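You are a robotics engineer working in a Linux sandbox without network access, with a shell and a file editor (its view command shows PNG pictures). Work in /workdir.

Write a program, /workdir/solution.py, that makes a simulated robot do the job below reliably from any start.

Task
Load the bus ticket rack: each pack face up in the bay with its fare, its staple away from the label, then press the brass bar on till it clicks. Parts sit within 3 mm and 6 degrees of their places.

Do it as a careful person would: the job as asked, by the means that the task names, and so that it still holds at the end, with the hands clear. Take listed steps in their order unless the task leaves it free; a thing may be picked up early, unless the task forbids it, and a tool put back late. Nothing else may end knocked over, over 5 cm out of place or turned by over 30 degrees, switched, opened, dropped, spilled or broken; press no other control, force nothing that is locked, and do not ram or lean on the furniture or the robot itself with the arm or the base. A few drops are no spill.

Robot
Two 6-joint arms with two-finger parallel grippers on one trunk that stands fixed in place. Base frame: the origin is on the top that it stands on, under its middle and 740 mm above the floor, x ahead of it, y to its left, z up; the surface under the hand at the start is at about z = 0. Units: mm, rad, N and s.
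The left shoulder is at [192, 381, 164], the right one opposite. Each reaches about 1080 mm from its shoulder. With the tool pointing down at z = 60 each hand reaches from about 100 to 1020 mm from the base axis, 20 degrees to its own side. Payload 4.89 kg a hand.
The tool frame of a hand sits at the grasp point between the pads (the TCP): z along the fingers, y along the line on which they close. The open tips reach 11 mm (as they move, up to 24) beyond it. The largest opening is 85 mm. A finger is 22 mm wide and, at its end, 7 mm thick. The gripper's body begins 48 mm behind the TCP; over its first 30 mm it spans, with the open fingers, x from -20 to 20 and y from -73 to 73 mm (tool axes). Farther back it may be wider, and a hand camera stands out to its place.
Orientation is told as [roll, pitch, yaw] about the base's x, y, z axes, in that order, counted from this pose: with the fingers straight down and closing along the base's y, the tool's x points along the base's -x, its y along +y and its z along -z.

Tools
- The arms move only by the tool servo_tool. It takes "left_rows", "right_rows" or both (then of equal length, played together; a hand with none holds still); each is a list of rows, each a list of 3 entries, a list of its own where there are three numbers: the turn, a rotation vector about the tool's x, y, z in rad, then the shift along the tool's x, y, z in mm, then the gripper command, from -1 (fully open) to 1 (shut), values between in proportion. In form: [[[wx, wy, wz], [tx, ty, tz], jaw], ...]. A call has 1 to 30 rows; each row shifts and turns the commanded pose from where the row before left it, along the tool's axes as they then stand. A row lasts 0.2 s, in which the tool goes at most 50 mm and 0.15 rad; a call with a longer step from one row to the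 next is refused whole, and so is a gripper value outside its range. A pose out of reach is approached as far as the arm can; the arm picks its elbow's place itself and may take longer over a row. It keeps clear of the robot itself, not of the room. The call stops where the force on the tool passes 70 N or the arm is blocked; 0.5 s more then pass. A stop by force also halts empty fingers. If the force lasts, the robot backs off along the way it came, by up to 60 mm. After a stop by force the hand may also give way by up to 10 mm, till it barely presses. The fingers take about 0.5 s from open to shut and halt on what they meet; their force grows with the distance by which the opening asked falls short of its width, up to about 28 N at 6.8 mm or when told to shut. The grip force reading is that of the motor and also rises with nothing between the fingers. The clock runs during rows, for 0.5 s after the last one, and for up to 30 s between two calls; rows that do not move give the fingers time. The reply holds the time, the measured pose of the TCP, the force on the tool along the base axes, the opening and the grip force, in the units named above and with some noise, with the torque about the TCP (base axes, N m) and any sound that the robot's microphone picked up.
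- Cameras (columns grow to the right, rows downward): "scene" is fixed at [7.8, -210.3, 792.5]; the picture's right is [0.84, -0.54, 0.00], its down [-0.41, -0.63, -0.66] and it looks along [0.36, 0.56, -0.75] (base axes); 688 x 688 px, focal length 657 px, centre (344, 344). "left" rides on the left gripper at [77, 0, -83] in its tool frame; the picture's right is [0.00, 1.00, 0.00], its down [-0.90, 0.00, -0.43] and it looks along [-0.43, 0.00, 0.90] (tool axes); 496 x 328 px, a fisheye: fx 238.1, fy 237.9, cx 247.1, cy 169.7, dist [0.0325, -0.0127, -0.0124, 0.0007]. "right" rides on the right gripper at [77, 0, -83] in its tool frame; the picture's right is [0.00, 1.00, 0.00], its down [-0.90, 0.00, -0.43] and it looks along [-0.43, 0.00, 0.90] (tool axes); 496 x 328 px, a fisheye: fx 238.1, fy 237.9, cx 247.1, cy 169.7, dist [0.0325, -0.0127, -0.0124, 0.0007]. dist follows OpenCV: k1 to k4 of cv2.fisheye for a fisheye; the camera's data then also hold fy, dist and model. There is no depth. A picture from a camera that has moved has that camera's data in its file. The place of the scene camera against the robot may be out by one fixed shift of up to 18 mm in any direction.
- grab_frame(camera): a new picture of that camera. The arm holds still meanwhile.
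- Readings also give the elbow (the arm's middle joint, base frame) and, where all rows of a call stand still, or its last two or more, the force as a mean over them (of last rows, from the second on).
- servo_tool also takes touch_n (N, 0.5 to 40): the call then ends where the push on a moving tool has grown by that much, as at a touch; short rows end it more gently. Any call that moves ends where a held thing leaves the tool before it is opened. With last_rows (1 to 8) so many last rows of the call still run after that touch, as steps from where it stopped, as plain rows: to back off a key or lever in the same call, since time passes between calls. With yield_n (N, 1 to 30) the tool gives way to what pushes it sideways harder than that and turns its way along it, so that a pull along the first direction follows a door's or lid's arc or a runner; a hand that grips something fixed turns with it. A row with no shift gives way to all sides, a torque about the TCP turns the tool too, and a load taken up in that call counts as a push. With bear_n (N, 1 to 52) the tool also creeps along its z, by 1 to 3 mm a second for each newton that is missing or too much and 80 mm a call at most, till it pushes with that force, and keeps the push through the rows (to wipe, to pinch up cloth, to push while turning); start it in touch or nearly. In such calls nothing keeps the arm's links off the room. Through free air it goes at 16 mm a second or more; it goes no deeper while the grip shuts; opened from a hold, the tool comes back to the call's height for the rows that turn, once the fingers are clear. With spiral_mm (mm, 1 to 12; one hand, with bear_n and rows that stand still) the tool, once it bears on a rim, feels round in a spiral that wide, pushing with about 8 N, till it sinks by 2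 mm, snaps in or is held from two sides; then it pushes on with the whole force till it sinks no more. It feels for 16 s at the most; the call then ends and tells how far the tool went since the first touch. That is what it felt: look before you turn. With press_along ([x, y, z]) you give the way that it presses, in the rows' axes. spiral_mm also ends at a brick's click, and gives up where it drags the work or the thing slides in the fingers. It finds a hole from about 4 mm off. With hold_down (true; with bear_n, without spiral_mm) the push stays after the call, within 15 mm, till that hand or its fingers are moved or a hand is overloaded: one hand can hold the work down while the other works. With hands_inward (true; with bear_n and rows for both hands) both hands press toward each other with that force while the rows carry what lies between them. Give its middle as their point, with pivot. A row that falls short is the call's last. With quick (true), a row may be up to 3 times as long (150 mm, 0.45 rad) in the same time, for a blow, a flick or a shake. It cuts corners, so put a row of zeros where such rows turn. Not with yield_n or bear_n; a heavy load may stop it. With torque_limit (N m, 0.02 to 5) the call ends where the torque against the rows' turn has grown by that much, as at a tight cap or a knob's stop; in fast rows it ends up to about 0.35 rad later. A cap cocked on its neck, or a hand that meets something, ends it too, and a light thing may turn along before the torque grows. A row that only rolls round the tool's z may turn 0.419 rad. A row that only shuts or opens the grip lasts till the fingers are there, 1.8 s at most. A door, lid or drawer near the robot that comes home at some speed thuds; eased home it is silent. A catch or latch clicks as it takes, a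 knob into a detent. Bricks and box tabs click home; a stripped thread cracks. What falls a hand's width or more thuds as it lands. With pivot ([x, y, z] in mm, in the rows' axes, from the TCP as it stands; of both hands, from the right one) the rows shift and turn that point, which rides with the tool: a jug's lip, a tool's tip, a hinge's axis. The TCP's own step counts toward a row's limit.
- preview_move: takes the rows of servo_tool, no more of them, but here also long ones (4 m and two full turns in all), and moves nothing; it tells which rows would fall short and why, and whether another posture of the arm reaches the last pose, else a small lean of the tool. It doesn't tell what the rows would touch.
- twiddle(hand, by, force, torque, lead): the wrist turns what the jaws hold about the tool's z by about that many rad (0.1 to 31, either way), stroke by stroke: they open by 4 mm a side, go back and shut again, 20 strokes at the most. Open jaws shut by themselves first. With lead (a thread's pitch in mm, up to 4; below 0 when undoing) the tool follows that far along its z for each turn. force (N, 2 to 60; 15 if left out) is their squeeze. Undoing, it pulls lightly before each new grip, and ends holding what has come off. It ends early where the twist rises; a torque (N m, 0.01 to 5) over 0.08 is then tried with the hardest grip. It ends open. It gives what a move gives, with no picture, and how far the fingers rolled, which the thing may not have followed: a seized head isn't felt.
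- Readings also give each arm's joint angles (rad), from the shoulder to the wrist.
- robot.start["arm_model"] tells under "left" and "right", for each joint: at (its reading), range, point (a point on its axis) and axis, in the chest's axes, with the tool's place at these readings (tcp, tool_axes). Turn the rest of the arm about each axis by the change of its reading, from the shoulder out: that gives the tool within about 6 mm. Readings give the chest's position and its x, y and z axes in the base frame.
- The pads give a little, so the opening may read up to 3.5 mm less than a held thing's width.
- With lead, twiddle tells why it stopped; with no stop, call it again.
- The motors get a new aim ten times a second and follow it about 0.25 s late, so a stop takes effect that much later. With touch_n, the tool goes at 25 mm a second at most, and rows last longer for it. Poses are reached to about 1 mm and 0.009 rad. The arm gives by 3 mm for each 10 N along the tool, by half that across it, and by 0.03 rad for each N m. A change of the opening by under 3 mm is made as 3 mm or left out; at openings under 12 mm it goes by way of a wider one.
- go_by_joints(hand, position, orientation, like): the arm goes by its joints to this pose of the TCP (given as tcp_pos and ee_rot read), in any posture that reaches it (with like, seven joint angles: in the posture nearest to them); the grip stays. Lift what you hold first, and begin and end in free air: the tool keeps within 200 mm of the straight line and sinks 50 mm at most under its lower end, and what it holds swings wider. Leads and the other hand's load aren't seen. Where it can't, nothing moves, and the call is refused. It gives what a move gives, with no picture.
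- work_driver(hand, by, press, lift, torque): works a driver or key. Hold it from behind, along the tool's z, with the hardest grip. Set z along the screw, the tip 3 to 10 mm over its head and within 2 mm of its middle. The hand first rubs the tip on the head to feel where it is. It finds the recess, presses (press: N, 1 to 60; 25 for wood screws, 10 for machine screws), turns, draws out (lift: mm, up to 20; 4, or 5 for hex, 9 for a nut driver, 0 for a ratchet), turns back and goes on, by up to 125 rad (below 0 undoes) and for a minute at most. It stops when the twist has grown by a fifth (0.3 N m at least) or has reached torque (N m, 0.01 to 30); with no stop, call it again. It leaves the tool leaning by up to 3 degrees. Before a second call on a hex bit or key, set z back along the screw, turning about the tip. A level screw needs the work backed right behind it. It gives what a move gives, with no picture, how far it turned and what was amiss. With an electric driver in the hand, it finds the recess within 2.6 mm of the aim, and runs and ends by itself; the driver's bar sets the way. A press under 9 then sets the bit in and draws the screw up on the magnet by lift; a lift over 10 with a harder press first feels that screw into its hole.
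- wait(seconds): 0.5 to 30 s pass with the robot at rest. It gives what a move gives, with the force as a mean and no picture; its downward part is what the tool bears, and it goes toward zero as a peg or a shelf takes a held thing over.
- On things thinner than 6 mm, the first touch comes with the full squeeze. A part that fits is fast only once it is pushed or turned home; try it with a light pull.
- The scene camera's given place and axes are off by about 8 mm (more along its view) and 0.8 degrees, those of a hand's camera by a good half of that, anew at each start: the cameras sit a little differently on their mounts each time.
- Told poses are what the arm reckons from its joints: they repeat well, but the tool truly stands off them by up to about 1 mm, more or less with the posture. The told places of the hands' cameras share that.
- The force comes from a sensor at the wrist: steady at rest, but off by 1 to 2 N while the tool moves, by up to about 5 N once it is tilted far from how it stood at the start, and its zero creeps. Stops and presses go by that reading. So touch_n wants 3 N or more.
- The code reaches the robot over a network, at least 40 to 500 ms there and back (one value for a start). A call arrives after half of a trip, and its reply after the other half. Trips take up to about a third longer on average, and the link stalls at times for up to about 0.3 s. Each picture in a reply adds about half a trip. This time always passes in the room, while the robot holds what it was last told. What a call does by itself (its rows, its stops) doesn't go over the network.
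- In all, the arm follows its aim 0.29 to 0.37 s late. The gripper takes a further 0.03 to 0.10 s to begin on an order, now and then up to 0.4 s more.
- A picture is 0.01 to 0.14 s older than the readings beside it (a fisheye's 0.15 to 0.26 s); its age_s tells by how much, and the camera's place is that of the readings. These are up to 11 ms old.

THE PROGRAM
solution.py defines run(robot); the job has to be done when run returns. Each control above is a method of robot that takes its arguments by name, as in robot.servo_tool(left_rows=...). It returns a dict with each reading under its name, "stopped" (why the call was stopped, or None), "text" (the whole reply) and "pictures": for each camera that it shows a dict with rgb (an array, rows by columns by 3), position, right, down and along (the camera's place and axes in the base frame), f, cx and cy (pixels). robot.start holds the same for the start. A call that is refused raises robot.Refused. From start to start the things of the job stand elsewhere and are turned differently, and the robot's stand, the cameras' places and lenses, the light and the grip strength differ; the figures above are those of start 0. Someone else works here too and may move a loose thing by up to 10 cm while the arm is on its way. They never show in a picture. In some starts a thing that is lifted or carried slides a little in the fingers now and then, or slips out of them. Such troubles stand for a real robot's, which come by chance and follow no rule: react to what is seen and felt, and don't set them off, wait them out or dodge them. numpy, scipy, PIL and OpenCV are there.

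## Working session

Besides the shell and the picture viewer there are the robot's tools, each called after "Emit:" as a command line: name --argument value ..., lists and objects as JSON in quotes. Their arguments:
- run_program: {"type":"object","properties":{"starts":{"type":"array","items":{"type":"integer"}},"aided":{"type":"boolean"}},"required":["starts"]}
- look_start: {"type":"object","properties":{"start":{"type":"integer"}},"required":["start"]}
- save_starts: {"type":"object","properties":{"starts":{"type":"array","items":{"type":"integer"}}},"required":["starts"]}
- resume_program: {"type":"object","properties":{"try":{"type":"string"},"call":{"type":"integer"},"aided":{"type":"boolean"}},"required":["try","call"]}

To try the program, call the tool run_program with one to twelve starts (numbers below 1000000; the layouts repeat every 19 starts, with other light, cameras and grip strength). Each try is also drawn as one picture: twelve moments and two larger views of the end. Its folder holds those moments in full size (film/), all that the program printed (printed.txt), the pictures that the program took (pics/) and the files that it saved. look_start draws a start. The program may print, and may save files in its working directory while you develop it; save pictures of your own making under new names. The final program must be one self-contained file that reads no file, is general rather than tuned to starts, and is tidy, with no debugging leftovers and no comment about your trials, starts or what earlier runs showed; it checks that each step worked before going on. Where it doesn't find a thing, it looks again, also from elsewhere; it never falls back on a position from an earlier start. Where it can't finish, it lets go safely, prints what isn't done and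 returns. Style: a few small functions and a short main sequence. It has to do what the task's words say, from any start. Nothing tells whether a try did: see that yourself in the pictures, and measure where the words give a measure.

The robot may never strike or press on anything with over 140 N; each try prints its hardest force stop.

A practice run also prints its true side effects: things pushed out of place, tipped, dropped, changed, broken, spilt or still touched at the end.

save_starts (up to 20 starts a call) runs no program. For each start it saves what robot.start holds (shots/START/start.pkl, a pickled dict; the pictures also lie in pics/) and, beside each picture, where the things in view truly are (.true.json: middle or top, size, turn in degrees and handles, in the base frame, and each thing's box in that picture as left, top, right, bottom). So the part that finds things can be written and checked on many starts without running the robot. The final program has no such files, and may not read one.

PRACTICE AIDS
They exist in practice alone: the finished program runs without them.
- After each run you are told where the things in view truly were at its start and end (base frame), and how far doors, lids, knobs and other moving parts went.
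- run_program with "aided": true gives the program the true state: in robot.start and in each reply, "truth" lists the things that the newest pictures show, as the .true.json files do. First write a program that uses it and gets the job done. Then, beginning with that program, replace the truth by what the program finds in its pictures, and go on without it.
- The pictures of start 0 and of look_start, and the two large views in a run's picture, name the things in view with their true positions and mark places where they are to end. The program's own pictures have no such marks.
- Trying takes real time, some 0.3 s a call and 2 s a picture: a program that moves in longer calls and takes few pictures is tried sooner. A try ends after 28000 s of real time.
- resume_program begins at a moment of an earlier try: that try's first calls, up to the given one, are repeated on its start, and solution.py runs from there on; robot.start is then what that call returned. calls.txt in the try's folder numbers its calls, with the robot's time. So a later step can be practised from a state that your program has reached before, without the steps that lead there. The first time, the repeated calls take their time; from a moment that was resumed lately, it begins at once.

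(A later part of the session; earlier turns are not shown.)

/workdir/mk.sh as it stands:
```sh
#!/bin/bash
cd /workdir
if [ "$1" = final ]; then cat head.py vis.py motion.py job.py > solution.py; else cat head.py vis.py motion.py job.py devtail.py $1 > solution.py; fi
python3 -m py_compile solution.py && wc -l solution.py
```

```bash
cd /workdir && cat head.py vis.py
```

```text
"""Loads the bus ticket rack: six packs into their bays, then the brass bar onto its posts."""
import re
from itertools import product

import cv2
import numpy as np
from scipy.optimize import least_squares, minimize
from scipy.spatial.transform import Rotation

# A pose is (x, y, z, yaw, pitch, roll) in mm and rad. A pack's x points to its staple,
# the rack's x away from its label, the bar's x across it.
FARES = ("cream", "yellow", "purple", "orange", "green", "blue")
HUES = {"yellow": (78, 0.45), "purple": (-66, 0.2), "orange": (49, 0.58), "green": (156, 0.25),
        "blue": (-140, 0.25), "brass": (68, 0.4), "wood": (35, 0.18)}
PACK = np.array([32.0, 16.0, 7.0])
RACK = np.array([51.7, 174.0, 12.0])
BAR = np.array([7.0, 169.0, 2.5])
HUBS, LEFT_BASE = ((240, 170), (310, 170)), (60, 420)
RACK_Z, KNOB_Z, HOVER, CARRY_Z, PARK_Z, FRONT = 24.0, 28.8, 68.0, 84.0, 250.0, 515.0
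BEARINGS = {"left": (2.4, 0.2), "right": (0.0, 1.0)}
SURVEYS = ([(280, 430, -np.pi / 2), (330, 300, -np.pi / 2), (240, 160, -np.pi / 2), (300, 10, -np.pi / 2)],
           [(300, -20, np.pi / 2), (300, 130, np.pi / 2), (310, 280, np.pi / 2), (330, 410, np.pi / 2)],
           [(260, 20, 0), (260, 230, 0), (420, 420, 0), (420, 220, 0), (420, 20, 0)])
RACK_STANDS = ((-40, 0, 140, np.pi), (0, 0, 86, np.pi / 2), (20, 0, 140, 0), (15, 100, 58, 0), (15, -100, 58, 0))
BAR_STANDS = ((0, -90, 95, 0), (0, 90, 95, 0), (40, 0, 160, 0), (-40, 0, 110, np.pi))
BAR_SPOTS = ((230, 150, 0, np.pi), (180, 150, 0, 0))
LEANS, QUARTER_TURN, TIPPED = (0.0, -0.35, 0.35, 0.6, 0.87), 1.4, np.cos(0.7)
NUDGES = ((0, 0), (0, 0), (0.8, 0), (-0.8, 0), (0, 0.8), (0, -0.8))
TOOL_AXES = np.array([-1, 1, -1])


def wrap(angle, period=2 * np.pi):
    return (angle + period / 2) % period - period / 2


def unit(angle):
    return np.array([np.cos(angle), np.sin(angle)])


def ramp(value, low, high):
    return np.clip((value - low) / (high - low), 0, 1)


def pose_of(x=0.0, y=0.0, z=0.0, yaw=0.0, pitch=0.0, roll=0.0):
    return np.array([x, y, z, yaw, pitch, roll], float)


def axes(pose):
    return Rotation.from_euler("ZYX", pose[3:]).as_matrix()


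def placed(points, pose):
    return np.asarray(points) @ axes(pose).T + pose[:3]


def compose(outer, inner):
    return np.r_[placed(inner[:3], outer), Rotation.from_matrix(axes(outer) @ axes(inner)).as_euler("ZYX")]


def relative(pose, origin):
    back = axes(origin).T
    return np.r_[back @ (pose - origin)[:3], Rotation.from_matrix(back @ axes(pose)).as_euler("ZYX")]


def grid(xs, ys, z):
    x, y = np.meshgrid(xs, ys, indexing="ij")
    return np.dstack([x, y, np.full(x.shape, z)])


def box(half, x=0.0, z=0.0):
    """A box as the corners of slices short enough to stay convex in a fisheye's picture."""
    cuts = np.linspace(-half[1], half[1], int(half[1] / 30) + 2)
    return np.array([list(product((x - half[0], x + half[0]), ends, (z - half[2], z + half[2]))) for ends in zip(cuts, cuts[1:])])


def best(fits):
    """Of pairs of a pose and its score, the one that scores highest."""
    return max(fits, key=lambda fit: fit[1])


PACK_SHAPE, RACK_SHAPE, LABEL_SHAPE = box(PACK), box(RACK, z=-RACK[2]), box((12.5, 157.5, 0), x=-38.7)
KNOB_HEAD = [placed(box((3.4, 8.3, 5.5), z=13.5), pose_of(yaw=yaw)) for yaw in np.arange(4) * np.pi / 4]
BAR_SHAPE = np.vstack([box(BAR), box((3, 3, 4), z=6), *KNOB_HEAD])


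class View:
    """A hand camera's picture. The mount is the camera's own shift and turn, shared by its views."""

    def __init__(self, picture, mount, tool, opening):
        self.data, self.mount, self.tool, self.opening = picture, mount, tool, opening
        self.rgb = picture["rgb"].astype(np.float32)
        self.turn = Rotation.from_matrix(np.column_stack([picture[k] for k in ("right", "down", "along")]))
        self.grey = self.rgb.sum(2)
        self.soft = cv2.GaussianBlur(self.rgb, (0, 0), 0.8)
        chroma = -np.diff(np.log(self.soft + 12), axis=2)
        lit = chroma[(self.soft.max(2) > 50) & (self.soft.max(2) < 235)]
        table = np.array([-0.01, 0.11])
        for radius in (0.15, 0.08, 0.05):
            near = lit[np.linalg.norm(lit - table, axis=1) < radius]
            table = np.median(near, axis=0) if len(near) else table
        self.chroma = (chroma - table).astype(np.float32)
        self.hidden = self.label = np.zeros(self.grey.shape, np.float32)

    def hide(self, things):
        """Marks what these things (pose, shape) hide, so that no edge is looked for there."""
        self.hidden = cv2.dilate(sum((self.covered(*thing) for thing in things), 0 * self.hidden), np.ones((9, 9)))

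    def eye(self):
        return np.array(self.data["position"]) + self.turn.apply(self.mount[:3])

    def project(self, points):
        ray = (points - self.eye()) @ (self.turn * Rotation.from_rotvec(self.mount[3:])).as_matrix()
        off = np.hypot(ray[..., 0], ray[..., 1]) + 1e-9
        angle = np.arctan2(off, ray[..., 2])
        scale = angle * np.polyval([*self.data["dist"][::-1], 1], np.minimum(angle, 1.2) ** 2) / off
        return ray[..., :2] * scale[..., None] * [self.data["f"], self.data["fy"]] + [self.data["cx"], self.data["cy"]]

    def sees(self, points):
        """Which points lie within the picture and not behind a finger."""
        pixels = self.project(points)
        inside = np.all((pixels > 4) & (pixels < np.array(self.rgb.shape[1::-1]) - 5), axis=-1)
        inside &= np.linalg.norm(pixels - [self.data["cx"], self.data["cy"]], axis=-1) < self.data["f"]
        eye = relative(pose_of(*self.eye()), self.tool)[:3]
        ray = (points - self.eye()) @ axes(self.tool)
        for x in (-13, 0, 13):
            share = (x - eye[0]) / np.maximum(ray[..., 0], 1e-6)
            height = eye[2] + share * ray[..., 2]
            over_tips = height + tip_reach(self.opening)
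            aside = np.abs(eye[1] + share * ray[..., 1]) - self.opening / 2
            finger = (over_tips > -1.5) & (aside > -1) & (aside < np.maximum(14, 1.2 * over_tips - 10))
            inside &= (share > 1) | ~finger & (height < 42)
        return inside

    def facing(self, pose):
        """The cosine of the angle at which a pack's face is seen."""
        return np.cos(np.arctan2(np.hypot(*(eye := relative(pose_of(*self.eye()), pose))[:2]), eye[2] - PACK[2]))

    def covered(self, pose, shape):
        """The pixels that a shape covers at this pose."""
        mask = np.zeros(self.grey.shape, np.uint8)
        for corners in np.int32(8 * self.project(placed(shape, pose))):
            cv2.fillConvexPoly(mask, cv2.convexHull(corners), 1, shift=3)
        return mask

    def sample(self, image, pixels):
        flat = pixels.reshape(len(pixels), -1, 2).astype(np.float32)
        values = cv2.remap(image, flat, None, cv2.INTER_CUBIC, borderMode=cv2.BORDER_REPLICATE)
        return values.reshape(pixels.shape[:-1] + image.shape[2:])

    def face(self, pose):
        """The ink on the upper face of a pack at this pose, whatever the shadows on it."""
        level = np.log(self.sample(self.grey, self.project(placed(FACE, pose))).clip(0) + 30)
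        return cv2.morphologyEx(level, cv2.MORPH_BLACKHAT, np.ones((9, 9), np.uint8))

    def tint(self, pose):
        """The fare whose colour a pack at this pose shows most."""
        return max(FARES, key=lambda colour: self.sample(self.likeness(colour), self.project(placed(FACE, pose))).mean())

    def likeness(self, colour):
        """How well each pixel shows the colour, from 0 to 1."""
        red, yellow = np.moveaxis(self.chroma, 2, 0)
        strength = np.hypot(red, yellow)
        if colour == "cream":
            level = self.soft[..., 1]
            ink = cv2.morphologyEx(level, cv2.MORPH_BLACKHAT, np.ones((5, 5)))
            inked = ramp(cv2.morphologyEx(ink, cv2.MORPH_CLOSE, np.ones((15, 15))), 5, 12)
            glare, shade = inked * ramp(self.soft.min(2), 160, 210), ramp(level, 130, 60)
            warm = ramp(red + 0.1 * glare - 0.05 * shade, 0.035, 0.065) * ramp(yellow + 0.12 * glare, -0.05, -0.01)
            return np.minimum(warm * ramp(strength - 0.08 * shade, 0.32, 0.25) * ramp(level, 35, 55), 1 - 0.6 * self.label)
        hue, least = HUES[colour]
        least = least * np.interp(self.soft.max(2), [110, 190, 245], [1.3, 1.0, 0.5])
        astray = np.abs(wrap(np.degrees(np.arctan2(yellow, red)) - hue, 360))
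        spread = 8 if 40 < hue < 90 else 20
        tinted = ramp(strength, 0.75 * least, 1.15 * least) * ramp(astray, 2 * spread, spread)
        if colour != "brass":
            return tinted
        glint = ramp(cv2.morphologyEx(self.soft.min(2), cv2.MORPH_TOPHAT, np.ones((13, 13))), 30, 60)
        return np.maximum(tinted, glint * ramp(self.soft[..., 0], 200, 225) * (1 - self.label))


def tip_reach(opening):
    return np.interp(opening, [0, 18, 32, 44, 64, 85], [24.1, 24.3, 23.3, 21.8, 17.8, 11.0])


def survey(views, colour, z):
    """The colour's likeness over the table as seen from above, in cells of 2 mm."""
    points = grid(np.arange(0, 640, 2.0), np.arange(-280, 720, 2.0), z)
    total, weight = 0.0, 1e-6
    for view in views:
        ray = view.eye() - points
        pixels = view.project(points)
        exposed = 1 - 0.95 * ramp(view.sample(view.soft[..., 1], pixels), 225, 250)
        trust = view.sees(points) * exposed * (ray[..., 2] / np.linalg.norm(ray, axis=2)) ** 6
        total = total + trust * view.sample(view.likeness(colour), pixels)
        weight = weight + trust
    return points, (total / weight).astype(np.float32)


def search(views, colour, half, z, decoys=(), near=None):
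    """The best place for a flat oblong of that colour and half size, and how well it matches."""
    points, chart = survey(views, colour, z)
    span = np.arange(-max(half[:2]) - 14, max(half[:2]) + 15, 2.0)
    cells = grid(span, span, 0.0)
    x, y = points[..., 0], points[..., 1]
    off_the_arm = np.hypot((x - LEFT_BASE[0]).clip(0), (LEFT_BASE[1] - y).clip(0)) > 90
    allowed = off_the_arm & (x < FRONT + (10 if colour == "brass" else -10)) & (y > -200) & (y < 630)
    if near is not None:
        allowed &= np.linalg.norm(points[..., :2] - near[:2], axis=2) < 130
    for decoy in decoys:
        allowed &= np.linalg.norm(points[..., :2] - decoy[:2], axis=2) > 25
    fits = []
    for yaw in np.arange(-np.pi / 2, np.pi / 2, 4 / max(half)):
        beyond = (np.abs(cells @ axes(pose_of(yaw=yaw))) - half)[..., :2].max(2)
        core, ring = ramp(beyond, 1, -1), (beyond > 2) & (beyond < 10)
        match = cv2.filter2D(chart, -1, core / core.sum() - ring / ring.sum(), borderType=cv2.BORDER_CONSTANT) * allowed
        at = np.unravel_index(match.argmax(), match.shape)
        fits.append((pose_of(*points[at], yaw), match[at]))
    return best(fits)


def outline(xs, ys, z, contrast, wall=np.inf):
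    """Points along an oblong's sides: place, outward normal, colour step and how far its wall may show."""
    spread = lambda low, high: np.linspace(low + 2.5, high - 2.5, max(6, int((high - low) / 6)))
    rows = [(x, y, z, 0, way, 0) for x in spread(*xs) for y, way in zip(ys, (-1, 1))]
    rows += [(x, y, z, way, 0, 0) for y in spread(*ys) for x, way in zip(xs, (-1, 1))]
    return np.array([(*row, *contrast, wall) for row in rows])


RACK_EDGES = np.vstack(
    [outline((-49, -28.45), (-155.4, 155.4), 0, (0.33, 0.33, 0.33)), outline((-51.7, 51.7), (-174, 174), 0, (1, -1, 0), -0.5)]
    + [outline((-25, 40.5), (y - 16.75, y + 16.75), 0, (-0.33, -0.33, -0.33), -2) for y in range(-125, 126, 50)])
BAR_EDGES = outline((-7, 7), (-169, 169), 2.5, (0.5, 0.5, -1))


def find_edges(view, edges, pose, reach):
    """Looks across each edge for its step; gives the edges found, where they show, their normals, and those looked for."""
    points, outward = placed(edges[:, :3], pose), edges[:, 3:6] @ axes(pose).T
    pixels = view.project(points)
    along = view.project(points + np.cross(outward, axes(pose)[:, 2])) - pixels
    along /= np.linalg.norm(along, axis=1, keepdims=True)
    across = along[:, ::-1] * [1, -1]
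    across *= np.sign(np.sum((view.project(points + outward) - pixels) * across, axis=1))[:, None]
    wall = np.sum((view.project(points - [0, 0, 4]) - pixels) * across, axis=1)
    steps = np.arange(-reach - 1, reach + 1.1, 0.25)
    taps = steps[:, None, None] * across[:, None, None] + np.arange(-2, 3)[:, None] * along[:, None, None]
    profile = np.einsum("nstc,nc->ns", view.sample(view.rgb, pixels[:, None, None] + taps), edges[:, 6:9]) / 5
    drop = profile[:, :-6] - profile[:, 6:]
    at = drop[:, 1:-1].argmax(1)
    before, peak, after = (drop[np.arange(len(at)), at + k] for k in range(3))
    offset = steps[at + 4] + 0.25 * np.clip((before - after) / (2 * (before - 2 * peak + after) - 1e-9), -1, 1)
    wanted = view.sees(points) & (wall < edges[:, 9]) & (view.sample(view.hidden, pixels) < 0.1)
    found = wanted & (peak > np.maximum(5, np.maximum(before, after) - 1e-6))
    return edges[found], (pixels + offset[:, None] * across)[found], across[found], edges[wanted]


def fit_edges(views, edges, pose, free=(0, 1, 3), reaches=(8, 5, 3, 2), calibrate=False):
    """Refines the free parts of a pose, and the mount if asked; also gives the share of sides or ends that agree, whichever is less."""
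    pose, free, mount = pose.copy(), list(free), views[0].mount
    scale = np.array([1, 1, 1, 0.01, 0.01, 0.01])

    def misses(change):
        pose[free] = first[free] + change[:len(free)] * scale[free]
        if calibrate:
            mount[:] = change[-6:] * scale
        return np.concatenate([np.sum((seen - view.project(placed(found[:, :3], pose))) * across, axis=1)
                               for view, (found, seen, across, _) in zip(views, matches)] + [0.05 * change])

    first = pose.copy()
    change = np.r_[np.zeros(len(free)), mount / scale] if calibrate else np.zeros(len(free))
    for reach in reaches:
        matches = [find_edges(view, edges, pose, reach) for view in views]
        change = least_squares(misses, change, loss="cauchy", f_scale=reach / 5).x
        agree = np.abs(misses(change)[:-len(change)]) < 1
    found, wanted = (np.abs(np.vstack([match[part] for match in matches])[:, 3:5]) for part in (0, 3))
    sides, ends = found[agree].sum(0) / np.maximum(wanted.sum(0), (30, 1))
    return pose, min(sides, ends) if wanted[:, 1].sum() > 14 else sides


FACE = grid(np.arange(-31, 31.1, 0.5), np.arange(-15, 15.1, 0.5), PACK[2])


def ticket_print():
    """The ink on a pack's face: staple, lines of text, fare, frame and the boxes down both sides."""
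    blocks = [(28.3, 29.7, -6, 6, 0.45), (20.3, 24.6, -13, 13, 0.45), (13.3, 15.7, -12.8, 12.8, 0.5), (-1.1, 1.9, -7.2, 7.2, 0.5),
              (-21.4, -7.9, -7, -4.7, 1), (-21.2, -12.4, -2, 0.1, 1), (-21.4, -8.4, 1.6, 7.4, 0.6),
              (17.7, 18.2, -14.5, 14.5, 0.7), (-30.55, -30.05, -14.5, 14.5, 0.7)]
    for side in (-1, 1):
        strips = [(-30.3, 18, 14.5, 0.25, 0.7), (-30.3, 10.7, 8.8, 0.25, 0.45)]
        for rule in np.linspace(-24.44, 10.7, 7):
            strips += [(rule - 0.25, rule + 0.25, 11.65, 2.85, 0.4), (rule - 4, rule - 1.8, 11.7, 0.9, 0.45)]
        blocks += [(x0, x1, side * y - half, side * y + half, ink) for x0, x1, y, half, ink in strips]
    cover = lambda value, low, high: np.clip(2 * (np.minimum(high, value + 0.25) - np.maximum(low, value - 0.25)), 0, 1)
    return sum(ink * cover(FACE[..., 0] - 0.25, x0, x1) * cover(FACE[..., 1], y0, y1) for x0, x1, y0, y1, ink in blocks)


def climb(score, pose, shape, free, stride):
    """The pose nearby with the best score, and that score. The free parts are in the thing's own axes."""
    size = np.abs(shape).max((0, 1))
    scale = np.r_[1, 1, 1, 1.3 / np.sqrt(size @ size - size[::-1] ** 2)]

    def moved(change):
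        step = np.zeros(6)
        step[list(free)] = change
        return compose(pose, step * scale)

    simplex = stride * np.eye(len(free) + 1, len(free), -1)
    peak = minimize(lambda change: -score(moved(change)), simplex[0], method="Nelder-Mead",
                    options={"initial_simplex": simplex, "xatol": stride / 15, "fatol": np.inf})
    return moved(peak.x), -peak.fun


def fit_shape(views, colour, shape, pose, free=range(6)):
    """Lays a shape's silhouette over the colour; gives the pose and the net count of pixels explained."""
    gains = [np.maximum(view.likeness(colour) - 0.5, view.hidden - 1).astype(np.float32) for view in views]

    def gain(pose):
        masks = [view.covered(pose, shape) for view in views]
        return sum(cv2.mean(g, mask)[0] * cv2.countNonZero(mask) for g, mask in zip(gains, masks))

    for stride in (5, 2):
        pose, score = climb(gain, pose, shape, free, stride)
    return pose, score


def fit_print(view, pose, free=(0, 1, 3), blurs=(3, 1.5, 0.8)):
    """Lays the print over a pack's upper face; gives the pose and the correlation."""
    def soften(image):
        image = cv2.GaussianBlur(image, (0, 0), blur).ravel()
        return (image - image.mean()) / (np.linalg.norm(image - image.mean()) + 1e-9)

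    for blur in blurs:
        wanted = soften(ticket_print())
        pose, match = climb(lambda pose: soften(view.face(pose)) @ wanted, pose, PACK_SHAPE, free, blur / 2)
    return pose, match
```

```bash
cd /workdir && cat motion.py job.py
```

```text
class Stuck(Exception):
    """A step that cannot be finished."""


def raised(pose, by):
    return pose + pose_of(z=by)


class Hand:
    """One arm with its camera. Its poses have no roll, and at yaw 0 the camera is on the robot's side."""

    def __init__(self, robot, side):
        self.robot, self.side = robot, side
        self.sign = 1 if side == "left" else -1
        self.base = np.array(robot.start["arm_model"][side]["point"][0][:2])
        self.reply, self.jaw = robot.start, -1.0
        self.mount, self.calibrated, self.clicked = np.zeros(6), False, False
        self.resync()

    def measured(self):
        return np.r_[self.reply[self.side + "_tcp_pos"], self.reply[self.side + "_ee_rot"][::-1]]

    def width(self):
        return float(self.reply[self.side + "_gripper_width"])

    def holds(self, width):
        return self.jaw == 1 and self.width() > width - 4

    def resync(self):
        self.aim = self.measured()
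        self.pose = self.unwound(self.aim)

    def look(self):
        picture = self.robot.grab_frame(camera=self.side)["pictures"][self.side]
        return View(picture, self.mount, self.measured(), self.width())

    def heading(self, pose):
        """The way the arm points at this pose, which is the yaw in the middle of the wrist's range."""
        wrist = placed([0, 0, 242], pose)[:2] - self.base
        angle = np.arctan2(wrist[1], wrist[0]) + self.sign * np.arcsin(min(1.0, 134 / np.hypot(*wrist)))
        return wrap(angle - self.sign * 0.8) + self.sign * 0.8

    def unwound(self, pose):
        middle = self.heading(pose)
        return np.r_[pose[:3], middle + wrap(pose[3] - middle), pose[4], 0.0]

    def over(self, hub, pose):
        """The pose over the hub with the wrist wound and leaning as at the given one."""
        via = np.r_[hub, max(pose[2], CARRY_Z), pose[3:]]
        twist = np.clip(wrap(pose[3] - self.heading(pose)), -2.9, 2.9)
        for _ in range(4):
            via[3] = self.heading(via) + twist
        return via

    def route(self, goal, *beyond):
        """A way to the goal from which the further poses are in reach, or None. Wide turns are made over a hub."""
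        goal = self.unwound(goal)
        ways = [[self.over(hub, self.pose), self.over(hub, goal), goal] for hub in HUBS]
        if np.hypot(*(goal - self.pose)[3:5]) < 0.7:
            ways.insert(0, [goal])
        for way in ways:
            rows = self.rows([self.unwound(pose) for pose in way + list(beyond)], 400, 1.0)
            if "fall short" not in self.robot.preview_move(**{self.side + "_rows": rows})["text"]:
                return way
        return None

    def rows(self, poses, step, twist):
        rows, aim, last = [], self.aim, self.pose
        for pose in poses:
            count = np.ceil(max(np.linalg.norm((pose - last)[:3]) / step, np.linalg.norm((pose - last)[3:]) / twist, 1))
            for at in np.linspace(last, pose, int(count) + 1)[1:]:
                change = relative(at, aim)
                turn = Rotation.from_matrix(axes(change)).as_rotvec()
                rows.append([(turn * TOOL_AXES).tolist(), (change[:3] * TOOL_AXES).tolist(), self.jaw])
                aim = at
            last = pose
        return rows

    def servo(self, rows, **options):
        self.reply = self.robot.servo_tool(**{self.side + "_rows": rows}, **options)
        self.clicked |= bool(re.search("heard:.*(snap|click)", self.reply["text"]))
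        return self.reply["stopped"]

    def still(self, count):
        return [[[0, 0, 0], [0, 0, 0], self.jaw]] * count

    def move(self, *poses, step=40.0, **options):
        """Goes through the poses, making up once for drift; tells whether it got to the last."""
        for way in (poses, poses[-1:]):
            way = [self.unwound(pose) for pose in way]
            rows = self.rows(way, step, 0.12) + self.still(2)
            stopped = any(self.servo(rows[i:i + 30], **options) for i in range(0, len(rows), 30))
            miss = relative(self.measured(), way[-1])
            if not stopped and np.linalg.norm(miss[:3]) < 2.5 and np.linalg.norm(miss[3:]) < 0.03:
                self.pose, self.aim = way[-1], compose(way[-1], 0.25 * miss)
                return True
            self.resync()
            if stopped or options:
                break
        return False

    def rise(self, z=CARRY_Z):
        return self.pose[2] > z - 2 or self.move(raised(self.pose, z - self.pose[2]))

    def go(self, goal):
        way = self.rise() and self.route(goal)
        return bool(way) and self.move(*way)

    def press(self, force, count):
        self.servo(self.still(count), bear_n=force)
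        self.resync()

    def grip(self, opening):
        jaw = float(np.clip(1 - opening / 42.5, -1, 1))
        if jaw != self.jaw:
            self.jaw = jaw
            self.servo(self.still(4))
        return self.width()

    def swing(self, bearing):
        """Swings high about the arm's own base to that bearing."""
        self.rise(PARK_Z)
        offset = self.pose[:2] - self.base
        start = wrap(np.arctan2(offset[1], offset[0]) - self.sign * 0.8) + self.sign * 0.8
        arc = np.linspace([np.hypot(*offset), start], [400, bearing], int(abs(bearing - start) / 0.15) + 2)
        poses = [pose_of(*(self.base + radius * unit(angle)), self.pose[2]) for radius, angle in arc]
        return self.move(*(pose + pose_of(yaw=self.heading(pose)) for pose in poses))


class Bench:
    """What is known of the table, and the hand at work there."""

    def __init__(self, robot):
        self.hands = {side: Hand(robot, side) for side in ("left", "right")}
        self.hand = self.rack = None
        self.places, self.loaded, self.surveys = {}, set(), 0

    def use(self, side):
        """Swings the other arm out of the way and this one in."""
        if self.hand is not self.hands[side]:
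            for name in sorted(self.hands, key=lambda name: name == side):
                if not self.hands[name].swing(BEARINGS[name][name == side]):
                    raise Stuck(f"the {name} arm cannot swing")
            self.hand = self.hands[side]
        return self.hand

    def arm_for(self, place):
        """The hand for a thing: the one at work if the thing is neither too near its base nor too far."""
        radius = {side: np.linalg.norm(place[:2] - hand.base) for side, hand in self.hands.items()}
        hand = self.use("left" if radius["right"] > 895 or self.hand.side == "left" and radius["left"] > 300 else "right")
        if not hand.calibrated:
            calibrate(self)
        return hand

    def views_from(self, poses):
        return [self.hand.look() for pose in poses if self.hand.go(pose)]

    def overview(self):
        """Pictures of the whole table, from other places than the last time."""
        self.surveys += 1
        views = self.views_from([pose_of(x, y, 170, yaw) for x, y, yaw in SURVEYS[self.surveys % len(SURVEYS)]])
        if not views:
            raise Stuck("the table cannot be looked over")
        return views

    def bay(self, colour):
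        return compose(self.rack, pose_of(7.75, 125 - 50 * FARES.index(colour), 3))

    def bar_seat(self):
        return across(compose(self.rack, pose_of(21.75, 0, 13.5)))

    def packs_in_rack(self):
        return [(self.bay(colour), PACK_SHAPE) for colour in self.loaded]


def across(pose):
    """The level pose with the same line for its y, and its x pointing away from the robot."""
    x, y = axes(pose)[:2, 1]
    return pose_of(*pose[:3], wrap(np.arctan2(-x, y), np.pi))


def upright(pose):
    return axes(pose)[2, 2] > np.cos(0.2)


def rack_in(view, guess, free):
    """The rack's pose in a view, whichever way round it stands and however far along the guess is out."""
    guesses = [compose(guess, pose_of(y=shift, yaw=turn)) for shift in range(-32, 33, 16) for turn in (0, np.pi)]
    return best(fit_edges([view], RACK_EDGES, guess, free, (12, 6, 3, 2)) for guess in guesses)


def calibrate(bench):
    """Measures the rack, and how the hand's camera is mounted, from pictures all round the rack."""
    hand = bench.hand
    for _ in range(3):
        views = bench.views_from([compose(across(bench.rack), pose_of(*stand)) for stand in RACK_STANDS])
        high = [view for view in views if view.tool[2] > 150]
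        if len(high) == 2 and len(views) > 3:
            bench.rack = rack_in(high[1], search(high[1:], "wood", RACK, RACK_Z)[0], (0, 1, 2, 3))[0]
            bench.rack[2] = RACK_Z
            for some, reaches in ((high, (30, 15, 6, 3)), (views, (8, 4, 2, 2))):
                for view in some:
                    view.hide(bench.packs_in_rack())
                bench.rack, agreement = fit_edges(some, RACK_EDGES, bench.rack, reaches=reaches, calibrate=True)
            if agreement > 0.6:
                hand.calibrated = True
                return
        hand.mount[:] = 0
        bench.rack = search(bench.overview(), "wood", RACK, RACK_Z)[0]
    raise Stuck("the rack is not found")


def check_rack(bench, view, *covering):
    """Measures the rack anew in this view. If it is not there any more, finds it again and gives False."""
    view.hide([*bench.packs_in_rack(), *covering])
    for reaches in ((3, 2), (10, 5, 3, 2)):
        rack, agreement = fit_edges([view], RACK_EDGES, bench.rack, reaches=reaches)
        if agreement > 0.42:
            bench.rack = rack
            return True
    bench.hand.rise(190)
    view = bench.hand.look()
    rack, agreement = rack_in(view, search([view], "wood", RACK, RACK_Z)[0], (0, 1, 3))
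    if agreement < 0.6:
        guess = search(bench.overview(), "wood", RACK, RACK_Z)[0]
        rack = next((rack_in(view, guess, (0, 1, 3))[0] for view in bench.views_from([raised(guess, 140)])), guess)
    bench.rack = rack
    return False


def pick_out(bench, views, colour, z=12, **where):
    """Searches the views for a pack or the bar, which the rack's pale label is not to pass for."""
    for view in views:
        view.label = view.covered(bench.rack, LABEL_SHAPE)
    return search(views, colour, BAR if colour == "brass" else PACK, z, **where)


def flat_pack(views, colour, guess):
    """A pack's pose if it lies face up on the table, and how well its print bears that out."""
    view = max(views, key=lambda view: view.sees(guess[None, :3])[0] / np.linalg.norm(view.eye() - guess[:3]))
    shape = fit_shape([view], colour, PACK_SHAPE, pose_of(*guess[:2], PACK[2], guess[3]), (0, 1, 3))[0]
    return best(fit_print(view, shape + pose_of(yaw=turn)) for turn in (0, np.pi))


def tumbled_pack(bench, colour, guess):
    """A pack's pose however it lies, from pictures all round it; None if no pack is there."""
    first = bench.hand.pose[3]
    views = bench.views_from([pose_of(*(guess[:2] - 25 * unit(yaw)), 115, yaw) for yaw in first + np.arange(4) * np.pi / 2])
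    if len(views) < 2:
        return on_table(guess)
    middle = best(pick_out(bench, views, colour, z, near=guess) for z in (10, 25, 40))[0]
    attitudes = [(0, 0, 0), (0, 0.4, 0), (0, -0.4, 0), (0, 0, 0.8), (0, 0, -0.8), (0, 0, 1.57), (0, 1.56, 0), (1.57, 1.56, 0)]
    body, gain = best(fit_shape(views, colour, PACK_SHAPE, compose(middle, pose_of(0, 0, 0, *attitude))) for attitude in attitudes)
    if gain < 0.25 * sum(view.covered(body, PACK_SHAPE).sum() for view in views):
        return None
    prints = []
    for face in (compose(body, pose_of(yaw=turn, roll=flip)) for turn in (0, np.pi) for flip in (0, np.pi)):
        view = max(views, key=lambda view: view.facing(face))
        prints.append((face, fit_print(view, face, (0, 1, 2, 3))[1] if view.facing(face) > 0.25 else 0.35 - view.facing(face) / 10))
    return best(prints)[0]


def grasps(pack):
    """Ways to take a pack, the best first: the tool's pose, the width gripped and the lean to add that rights the pack."""
    frame, ways = axes(pack), []
    floor = placed(PACK_SHAPE, pack)[..., 2].min()
    for axis, side, lean in product((1, 0), (1, -1), LEANS):
        yaw = np.arctan2(-side * frame[0, axis], side * frame[1, axis])
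        tilt = wrap(np.arctan2(-frame[:2, 2] @ unit(yaw), frame[2, 2]) - 0.4) + 0.4
        tilt = np.pi if abs(tilt) > 2.6 else tilt
        turn = np.clip(tilt - (np.pi / 2 if tilt > 1.9 else 0), 0, QUARTER_TURN)
        turn = turn if lean + turn < LEANS[1] + QUARTER_TURN + 0.01 and not upright(pack) else 0.0
        tip = pack[:2] + unit(yaw) * (np.sign(lean) * (12 if axis else 5) - 7.7 * np.sin(2 * lean))
        height = max(pack[2] - 2, max(floor, 0) + 2 + 11 * abs(np.sin(lean)))
        tool = compose(pose_of(*tip, height, yaw, lean), pose_of(z=tip_reach(2 * PACK[axis])))
        camera = placed([-77, 0, 83], tool)
        if upright(pack):
            cost = 0.5 * (side < 0) if axis and not lean else 3 + abs(lean)
        else:
            cost = 3 * (abs(tilt) > 0.9 and not turn) + abs(lean) + 0.5 * (axis == (turn > 1)) + 2 * abs(frame[2, axis])
        if abs(frame[2, axis]) < 0.75 and camera[0] < FRONT:
            ways.append((cost + (camera[0] < 130), tool, 2 * PACK[axis], turn))
    return [way[1:] for way in sorted(ways, key=lambda way: way[0])]


def plan_grasp(hand, pack, blocked):
    """The best grasp in reach, if any; widths at which the fingers have met something come last."""
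    hand.rise()
    for tool, width, turn in sorted(grasps(pack), key=lambda way: blocked.count(way[1])):
        hand.grip(width + 14)
        if hand.route(raised(tool, HOVER), tool):
            return tool, width, turn
    return None


def inward(pose):
    """The point 80 mm on from a pose toward the open table, facing that way."""
    yaw = np.arctan2(*(HUBS[0] - pose[:2])[::-1])
    return pose_of(*(pose[:2] + 80 * unit(yaw)), PACK[2], yaw)


def draw_out(hand, pack):
    """Drags a pack that no grasp reaches toward the open table, under the shut fingertips."""
    goal, top = inward(pack), placed(PACK_SHAPE, pack)[..., 2].max()
    shift = pose_of(*(goal - pack)[:2])
    hand.grip(0)
    for swerve, (turn, lean) in product((0, -0.4, 0.4), ((0, 0.6), (np.pi, -0.35), (0, 0.87))):
        tips = pose_of(*(pack + shift / 10)[:2], top, goal[3] + swerve + turn, lean)
        tool = compose(tips, pose_of(z=tip_reach(0)))
        if hand.route(raised(tool, HOVER), tool) and hand.go(raised(tool, HOVER)):
            hand.move(raised(tool, -3), touch_n=4)
            hand.move(hand.pose + shift, step=5, bear_n=5, press_along=(-axes(tool)[2] * TOOL_AXES).tolist())
            hand.rise()
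            return pack + shift
    raise Stuck("a pack is out of reach")


def inspect_pack(bench, colour, expected, decoys):
    """Looks for the pack from where the hand is; gives its pose, or None, and whether that is sure."""
    view = bench.hand.look()
    guess, score = pick_out(bench, [view], colour, decoys=decoys, near=expected)
    if score < 0.4 or view.tint(guess) != colour:
        return None, False
    pack, match = flat_pack([view], colour, guess)
    if match > 0.55 or np.linalg.norm((guess - expected)[:2]) > 45:
        return pack, match > 0.55
    return tumbled_pack(bench, colour, guess), True


def approach_pack(bench, colour, blocked):
    """Brings a hand over the pack, looking again till its pose is sure; gives the pose and the grasp."""
    pack, sure, decoys = bench.places[colour], False, []
    for _ in range(16):
        if pack is None:
            views = bench.overview()
            pack, sure = flat_pack(views, colour, pick_out(bench, views, colour, decoys=decoys)[0])[0], False
        hand, expected = bench.arm_for(pack), pack
        grasp = plan_grasp(hand, pack, blocked)
        if sure and not grasp:
            pack, sure = draw_out(hand, pack), False
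            continue
        there = hand.go(raised(grasp[0], HOVER) if grasp else inward(pack) + pose_of(z=110, yaw=np.pi))
        if there and sure:
            return pack, grasp
        pack, sure = inspect_pack(bench, colour, expected, decoys) if there else (None, False)
        if pack is None:
            decoys = decoys[-2:] + [expected]
    raise Stuck(f"the {colour} pack is not found")


def take(hand, tool, width):
    """Goes down to the grasp, grips and lifts; gives False where the fingers meet something else."""
    hand.move(tool, touch_n=6)
    clear = hand.measured()[2] < tool[2] + 6 and (hand.grip(0) < 3 or abs(hand.width() - width) < 4)
    if not clear:
        hand.grip(width + 14)
    hand.rise()
    return clear


def free_spots(bench, colour):
    """Places for a pack on the open table, the clearest first, each with the ways that the tool may face."""
    others = [place[:2] for name, place in bench.places.items() if name not in {colour, *bench.loaded}]
    spots = [pose_of(x, y) for x in range(170, 291, 30) for y in range(0, 271, 30)]

    def clearance(spot):
        from_rack = np.linalg.norm(np.maximum(np.abs(relative(spot, bench.rack)[:2]) - RACK[:2], 0))
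        return min([from_rack + 25] + [np.linalg.norm(spot[:2] - other) for other in others])
    return [spot + pose_of(yaw=yaw) for spot in sorted(spots, key=clearance)[:-7:-1] for yaw in (-np.pi / 2, np.pi / 2, np.pi, 0)]


def set_aside(hand, shape, in_hand, spots, turn):
    """Lays the held thing on the first spot in reach, leaning the tool further by the turn; tells where it is."""
    width = hand.width()
    for spot in spots:
        tool = pose_of(yaw=spot[3], pitch=hand.pose[4] + turn)
        corners = placed(shape, compose(tool, in_hand))
        tool[:3] = spot[:3] - [*corners.mean((0, 1))[:2], corners[..., 2].min()]
        if hand.route(raised(tool, HOVER), tool):
            if hand.go(raised(tool, HOVER)):
                hand.move(raised(tool, -3), touch_n=4)
            if hand.holds(width) and hand.pose[2] > tool[2] + 25:
                break
            hand.grip(width + 14)
            return compose(hand.pose, in_hand)
    raise Stuck("there is no room to lay a part down")


def held_pack(view, in_hand):
    """Where the pack sits in the hand, as it may have slid; None if its print is not there."""
    for x, z in ((0, 0), (0, -4), (6, -2), (-6, -2), (0, -8)):
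        pack, match = fit_print(view, compose(view.tool, raised(in_hand, z) + pose_of(x)), (0, 1, 2))
        tilted, better = fit_print(view, pack, (0, 2, 4), (3, 1))
        if max(match, better) > 0.62:
            return raised(relative(tilted if better > match + 0.04 else pack, view.tool), -0.4)
    return None


def insert(bench, colour, in_hand):
    """Lowers the held pack into its bay and lets go of it once it is seated."""
    hand = bench.hand
    for nudge in NUDGES:
        above = compose(bench.bay(colour), relative(pose_of(), in_hand))
        if not (hand.holds(32) and hand.go(np.r_[above[:2], CARRY_Z, above[3:]]) and hand.holds(32)):
            return
        view = hand.look()
        in_hand = held_pack(view, in_hand)
        if in_hand is None:
            return
        if not check_rack(bench, view, (compose(view.tool, in_hand), PACK_SHAPE)):
            continue
        seat = compose(compose(bench.bay(colour), pose_of(*nudge)), relative(pose_of(), in_hand))
        if hand.move(np.r_[seat[:2], CARRY_Z - 8, seat[3:]]) and hand.move(raised(seat, 7), touch_n=6):
            hand.move(raised(seat, -3), step=1, touch_n=4)
            if 1 < hand.pose[2] - seat[2] < 5.5:
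                hand.press(8, 4)
            if abs(hand.pose[2] - seat[2]) < 1.8:
                hand.grip(40)


def in_bay(bench, view, colour):
    bay = bench.bay(colour)
    pack, match = fit_print(view, bay)
    miss = relative(pack, bay)
    return match > 0.55 and view.tint(pack) == colour and np.abs(miss[:2]).max() < 2 and abs(miss[3]) < 0.05


def on_table(pose):
    return raised(across(pose), PACK[2] - pose[2])


def load_pack(bench, colour):
    """Brings a pack into its bay, by way of the open table where it must be turned or taken anew."""
    blocked = []
    for _ in range(12):
        pack, (tool, width, turn) = approach_pack(bench, colour, blocked)
        hand, in_hand = bench.hand, relative(pack, tool)
        blocked = [] if take(hand, tool, width) else blocked + [width]
        if upright(pack) and width < 48 and not tool[4]:
            insert(bench, colour, pose_of(*in_hand[:4]))
        hand.rise()
        bench.places[colour] = on_table(compose(hand.pose, in_hand))
        if hand.holds(width):
            bench.places[colour] = on_table(set_aside(hand, PACK_SHAPE, in_hand, free_spots(bench, colour), turn))
        elif np.linalg.norm((hand.pose - bench.bay(colour))[:2]) < 40:
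            hand.grip(40)
            view = hand.look()
            if check_rack(bench, view, (bench.bay(colour), PACK_SHAPE)) and in_bay(bench, view, colour):
                bench.loaded.add(colour)
                return
    raise Stuck(f"the {colour} pack will not go into its bay")


def check_bays(bench):
    """Looks into all bays and takes those that are not right off the list."""
    for group in (FARES[:3], FARES[3:]):
        for _ in range(3):
            views = bench.views_from([compose(across(bench.bay(group[1])), pose_of(28, z=65))])
            if views and check_rack(bench, views[0]):
                break
        for colour in group:
            if not views or not in_bay(bench, views[0], colour):
                bench.loaded.discard(colour)
                bench.places[colour] = on_table(bench.bay(colour))


def load_packs(bench):
    for _ in range(4):
        reach = lambda colour: np.linalg.norm(bench.places[colour][:2] - bench.hands["right"].base)
        for colour in sorted(set(FARES) - bench.loaded, key=reach):
            load_pack(bench, colour)
        check_bays(bench)
        if len(bench.loaded) == len(FARES):
            return
    raise Stuck("not all packs stay in their bays")


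def tumbled_bar(bench, views, guess):
    """The bar's pose where it has tipped over or the rack hides its edges."""
    for view in views:
        view.hide([(bench.rack, RACK_SHAPE)] if guess[2] < 20 else [])
    return best(fit_shape(views, "brass", BAR_SHAPE, compose(guess, pose_of(pitch=tip))) for tip in (0, 1.3, -1.3, 2.1, -2.1))[0]


def find_bar(bench):
    """The bar's pose however it lies, from pictures over it."""
    guess = bench.places["brass"]
    for _ in range(6):
        bench.arm_for(guess).grip(36)
        stands = [compose(on_table(guess), pose_of(*stand)) for stand in BAR_STANDS]
        views, expected = bench.views_from(stands[:3]), guess
        guess, score = best(pick_out(bench, views, "brass", z) for z in range(5, 50, 10)) if len(views) > 1 else (None, 0)
        if score < 0.2:
            guess = pick_out(bench, bench.overview(), "brass")[0]
        elif np.linalg.norm((guess - expected)[:2]) < 30:
            bar, agreement = best(fit_edges(views, BAR_EDGES, guess + pose_of(roll=roll), (0, 1, 2, 3, 5), (14, 8, 4, 2))
                                  for roll in (0, 0.1, -0.1))
            if guess[2] > 20:
                check_rack(bench, views[0], (bar, BAR_SHAPE))
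            if agreement > (0.55 if on_posts(bench, bar) else 0.8):
                return bar
            return tumbled_bar(bench, views + bench.views_from(stands[3:]), bar if agreement > 0.5 else guess)
    raise Stuck("the bar is not found")


def right_bar(hand, bar):
    """Takes a bar that has tipped over by the side of its knob and lays it down more upright."""
    knob, yaw = axes(bar)[:, 2], across(bar)[3]
    if knob[:2] @ unit(yaw) > 0 and bar[0] < FRONT - 90:
        yaw += np.pi
    tilt = np.arctan2(-knob[:2] @ unit(yaw), knob[2])
    middle = placed([0, 0, 11.5], bar)
    tool = pose_of(*(middle[:2] - 9 * np.sign(tilt) * unit(yaw)), middle[2] - 6 + tip_reach(18), yaw)
    if hand.go(raised(tool, 50)) and take(hand, tool, 18) and hand.holds(18):
        return set_aside(hand, BAR_SHAPE, relative(bar, tool), [pose_of(*spot) for spot in BAR_SPOTS], np.clip(tilt, -0.4, 1.05))
    return hand.pose


def knob_grasp(bench, bar):
    """The tool's pose on the knob, set off to one side where a finger would come down on the rack."""
    knob = across(compose(bar, pose_of(z=KNOB_Z)))
    beside = relative(knob, across(bench.rack))[0]
    return compose(knob, pose_of(5 * np.sign(beside) * (bar[2] < 20 and abs(beside) < RACK[0] + 17)))


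def lower_bar(bench, in_hand):
    """Lowers the held bar onto the posts; tells whether they went into its holes."""
    hand = bench.hand
    for _ in range(5):
        if not (hand.holds(18) and hand.go(raised(bench.bar_seat(), KNOB_Z + 28)) and hand.holds(18)):
            return False
        view = hand.look()
        bar = compose(view.tool, in_hand)
        bar[3] = pick_out(bench, [view], "brass", bar[2], near=bar)[0][3]
        bar, agreement = fit_edges([view], BAR_EDGES, bar, (0, 2, 3), (12, 6, 3, 2))
        if agreement > 0.4 and check_rack(bench, view, (bar, BAR_SHAPE)):
            in_hand = relative(bar, view.tool)
            seat = compose(bench.bar_seat(), relative(pose_of(), in_hand))
            if hand.move(raised(seat, 20)) and hand.move(raised(seat, 13), touch_n=6):
                hand.move(raised(seat, -1), step=1, touch_n=4)
                if 0 < hand.pose[2] - seat[2] < 11 and hand.holds(18):
                    hand.press(10, 4)
                    if hand.pose[2] - seat[2] < 5.5:
                        return True
    return False


def on_posts(bench, bar):
    miss = relative(across(bar), bench.bar_seat())
    return axes(bar)[2, 2] > TIPPED and np.abs(miss[:2]).max() < 3 and abs(miss[3]) < 0.02 and abs(miss[2]) < 6


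def press_home(hand):
    """Presses the held bar down till it clicks."""
    for force in (32, 42):
        if not hand.clicked:
            hand.press(force, 8)


def fit_bar(bench):
    """Takes the bar by its knob, sets it on the posts and presses it on. Once it has clicked it is left alone."""
    for hand in bench.hands.values():
        hand.clicked = False
    for _ in range(12):
        bar, hand = find_bar(bench), bench.hand
        if any(other.clicked for other in bench.hands.values()):
            if on_posts(bench, bar):
                return
            break
        if axes(bar)[2, 2] < TIPPED:
            bench.places["brass"] = right_bar(hand, bar)
            continue
        knob = knob_grasp(bench, bar)
        if not hand.go(raised(knob, 50)):
            raise Stuck("the bar is out of reach")
        if on_posts(bench, bar):
            hand.move(knob, touch_n=6)
            hand.grip(0)
            press_home(hand)
        elif take(hand, knob, 18) and lower_bar(bench, pose_of(*relative(bar, knob)[:3])):
            press_home(hand)
        let_go(hand)
        bench.places["brass"] = hand.pose
    raise Stuck("the bar is not seen pressed on")


def let_go(hand):
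    """Sets down whatever the hand holds, opens and draws back."""
    if hand.jaw == 1:
        if hand.holds(14) and hand.pose[2] > 75:
            hand.move(raised(hand.pose, 20 - hand.pose[2]), touch_n=4)
        hand.grip(hand.width() + 14)
    hand.rise(100)


def find_things(bench):
    bench.use("right")
    views = bench.overview()
    bench.rack = search(views, "wood", RACK, RACK_Z)[0]
    calibrate(bench)
    for colour in FARES:
        bench.places[colour] = flat_pack(views, colour, pick_out(bench, views, colour)[0])[0]
    bench.places["brass"] = pick_out(bench, views, "brass", 5)[0]


def run(robot):
    bench = Bench(robot)
    try:
        find_things(bench)
        load_packs(bench)
        fit_bar(bench)
        print("Done: all six packs are in their bays and the bar has clicked on.")
    except (Stuck, robot.Refused) as trouble:
        missing = [f"{FARES.index(colour) + 1}d" for colour in FARES if colour not in bench.loaded]
        print(f"Not done: {trouble}. Packs not loaded: {', '.join(missing) or 'none'}; the bar is not known to be on.")
    if bench.hand:
        let_go(bench.hand)
        bench.hand.rise(PARK_Z)
```

```bash
cd /workdir && ./mk.sh && cat devtail.py && cat x_bar.py && cat odd.py && ls runs* -d 2>/dev/null; ls
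```

```text
1006 solution.py


# ---- development tail ----
import pickle, traceback, functools
LOG, TRUTH = [], {}
def _f(x):
    if isinstance(x, np.ndarray) and x.shape == (6,): return '(' + ' '.join(f'{v:.1f}' for v in np.r_[x[:3], np.degrees(x[3:])]).replace(' 0.0 0.0', '') + ')'
    if isinstance(x, (tuple, list)): return '[' + ','.join(_f(v) for v in x) + ']'
    if isinstance(x, (float, np.floating)): return f'{x:.2f}'
    if isinstance(x, (str, int, bool, np.bool_)) or x is None: return str(x)
    return '.'
OUT = open('trace.txt', 'w'); STACK = []; NOW = [0]
def say(*a): OUT.write(f'{NOW[0]:.0f} ' + ' ' * len(STACK) + ' '.join(map(str, a)) + '\n'); OUT.flush()
def traced(fn):
    @functools.wraps(fn)
    def w(*a, **k):
        STACK.append(fn.__name__)
        try: r = fn(*a, **k)
        finally: STACK.pop()
        say(fn.__name__, *[x for x in a if isinstance(x, str)], '->', _f(r)); return r
    return w
for _n in 'search fit_edges calibrate check_rack flat_pack tumbled_pack draw_out plan_grasp inspect_pack approach_pack take set_aside held_pack insert in_bay load_pack check_bays find_bar tumbled_bar right_bar press_home lower_bar fit_bar'.split():
    if _n in globals(): globals()[_n] = traced(globals()[_n])
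_look, _servo, _route = Hand.look, Hand.servo, Hand.route
def look(self):
    r = self.robot.grab_frame(camera=self.side); p = r['pictures'][self.side]
    for t in r.get('truth', []): TRUTH[t['name']] = t
    LOG.append(dict(tag='/'.join(STACK), side=self.side, pic={k: v for k, v in p.items() if k != 'rgb'}, mount=self.mount.copy(),
                    reply={k: v for k, v in self.reply.items() if k not in ('truth', 'pictures')}, truth=dict(TRUTH)))
    say('look', len(LOG) - 1, _f(self.measured()))
    return View(p, self.mount, self.measured(), self.width())
def servo(self, rows, **o):
    r = _servo(self, rows, **o); NOW[0] = self.reply['time']
    extra = [l[:110] for l in self.reply['text'].split('\n') if l.startswith('heard')]
    if o or r or extra:
        say('servo', o, _f(self.measured()), np.array(self.reply[self.side + '_wrist_force']).tolist(), self.width(), (r or '')[:90] if 'changed by as much' not in (r or '') else 'touch', *extra)
    return r
def route(self, goal, *b):
    w = _route(self, goal, *b)
    if w is None: say('no route', _f(goal))
    return w
_move = Hand.move
def move(self, *p, **o):
    r = _move(self, *p, **o)
    if not r and not o: say('move failed', _f(p[-1]), _f(self.measured()), self.reply['text'][:200].replace('\n', '|'))
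    return r
Hand.look, Hand.servo, Hand.route, Hand.move = look, servo, route, move
_run = run
def run(robot):
    try: (experiment if 'experiment' in globals() else _run)(robot)
    except Exception: traceback.print_exc(); say(traceback.format_exc())
    finally: pickle.dump(LOG, open('log.pkl', 'wb'))
def experiment(robot):
    rng = np.random.default_rng(int(robot.start['pictures']['scene']['rgb'][::7, ::7].sum()))
    bench = Bench(robot)
    find_things(bench)
    load_packs(bench)
    try:
        for k in range(9):
            bar, hand = find_bar(bench), bench.hand
            t = TRUTH['keeper bar']
            say('TRUE', len(LOG), t['centre'], t['yaw'], t['tilt'], 'EST', placed([0, 0, 8.5], bar).round(1), round(np.degrees(np.arccos(axes(bar)[2, 2]))),
                'RACK', [v['centre'] for n, v in TRUTH.items() if 'rack' in n])
            if axes(bar)[2, 2] < np.cos(0.7):
                bench.places['brass'] = right_bar(hand, bar); continue
            knob = knob_grasp(bench, bar)
            hand.go(raised(knob, 50))
            if take(hand, knob, 18) and hand.holds(18):
                goal = compose(raised(bench.bar_seat(), KNOB_Z + 28), pose_of(rng.choice([0, 4, -6, 20, 25, 30, 34, 40]), rng.uniform(-10, 10), 0, rng.uniform(-0.04, 0.04)))
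                hand.go(goal); hand.grip(36); hand.rise(120)
                say('DROP bar', _f(relative(goal, bench.bar_seat())))
            bench.places['brass'] = hand.pose
        fit_bar(bench)
        print('Done')
    except Stuck as e:
        say('STUCK', e); print(e)
    let_go(bench.hand)
import sys,glob,re
for f in sorted(sum((glob.glob(f'/workdir/runs/{p}*/trace.txt') for p in sys.argv[1:]),[])):
    L=open(f).read().split('\n'); print('==',f.split('/')[3], 'bear8:',sum("'bear_n': 8" in l for l in L), 'noroute:',sum('no route' in l for l in L), 'end',L[-2][:30])
    for l in L:
        w=l.split()
        if len(w)<2: continue
        odd = ('False' in l) or 'move failed' in l or w[1] in('tumbled_pack','draw_out','set_aside','right_bar','tumbled_bar') or 'stopped' in l or 'thud' in l or (w[1] in('held_pack','lower_bar','plan_grasp') and w[-1]=='None') or 'Traceback' in l or 'Error' in l
        if w[1]=='held_pack' and w[-1]!='None':
            v=[float(x) for x in re.findall(r'-?\d+\.\d+',l)]
            odd = abs(v[0])>2.5 or abs(v[2]+21.3)>2 or len(v)>4 and max(map(abs,v[4:]))>1.5
        if w[1]=='press_home' and w[-1]=='True': odd=False
        if odd: print('  ',' '.join(w)[:150])
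runs
__pycache__
aided1.py
aided_tail.py
ba.npy
ba.py
bak
devtail.py
ds.py
dv.py
head.py
job.py
lib.py
mk.sh
mot.py
motion.py
odd.py
odd2.sh
pics
runs
shots
solution.py
start0
t.py
t1.py
t10.py
t11.py
t12.py
t13.py
t14.py
t15.py
t16.py
t17.py
t18.py
t19.py
t2.py
t20.py
t21.py
t22.py
t23.py
t3.py
t4.py
t5.py
t6.py
t7.py
t8.py
t9.py
v
vis.py
x_bar.py
x_data.py
x_drop.py
x_green.py
```

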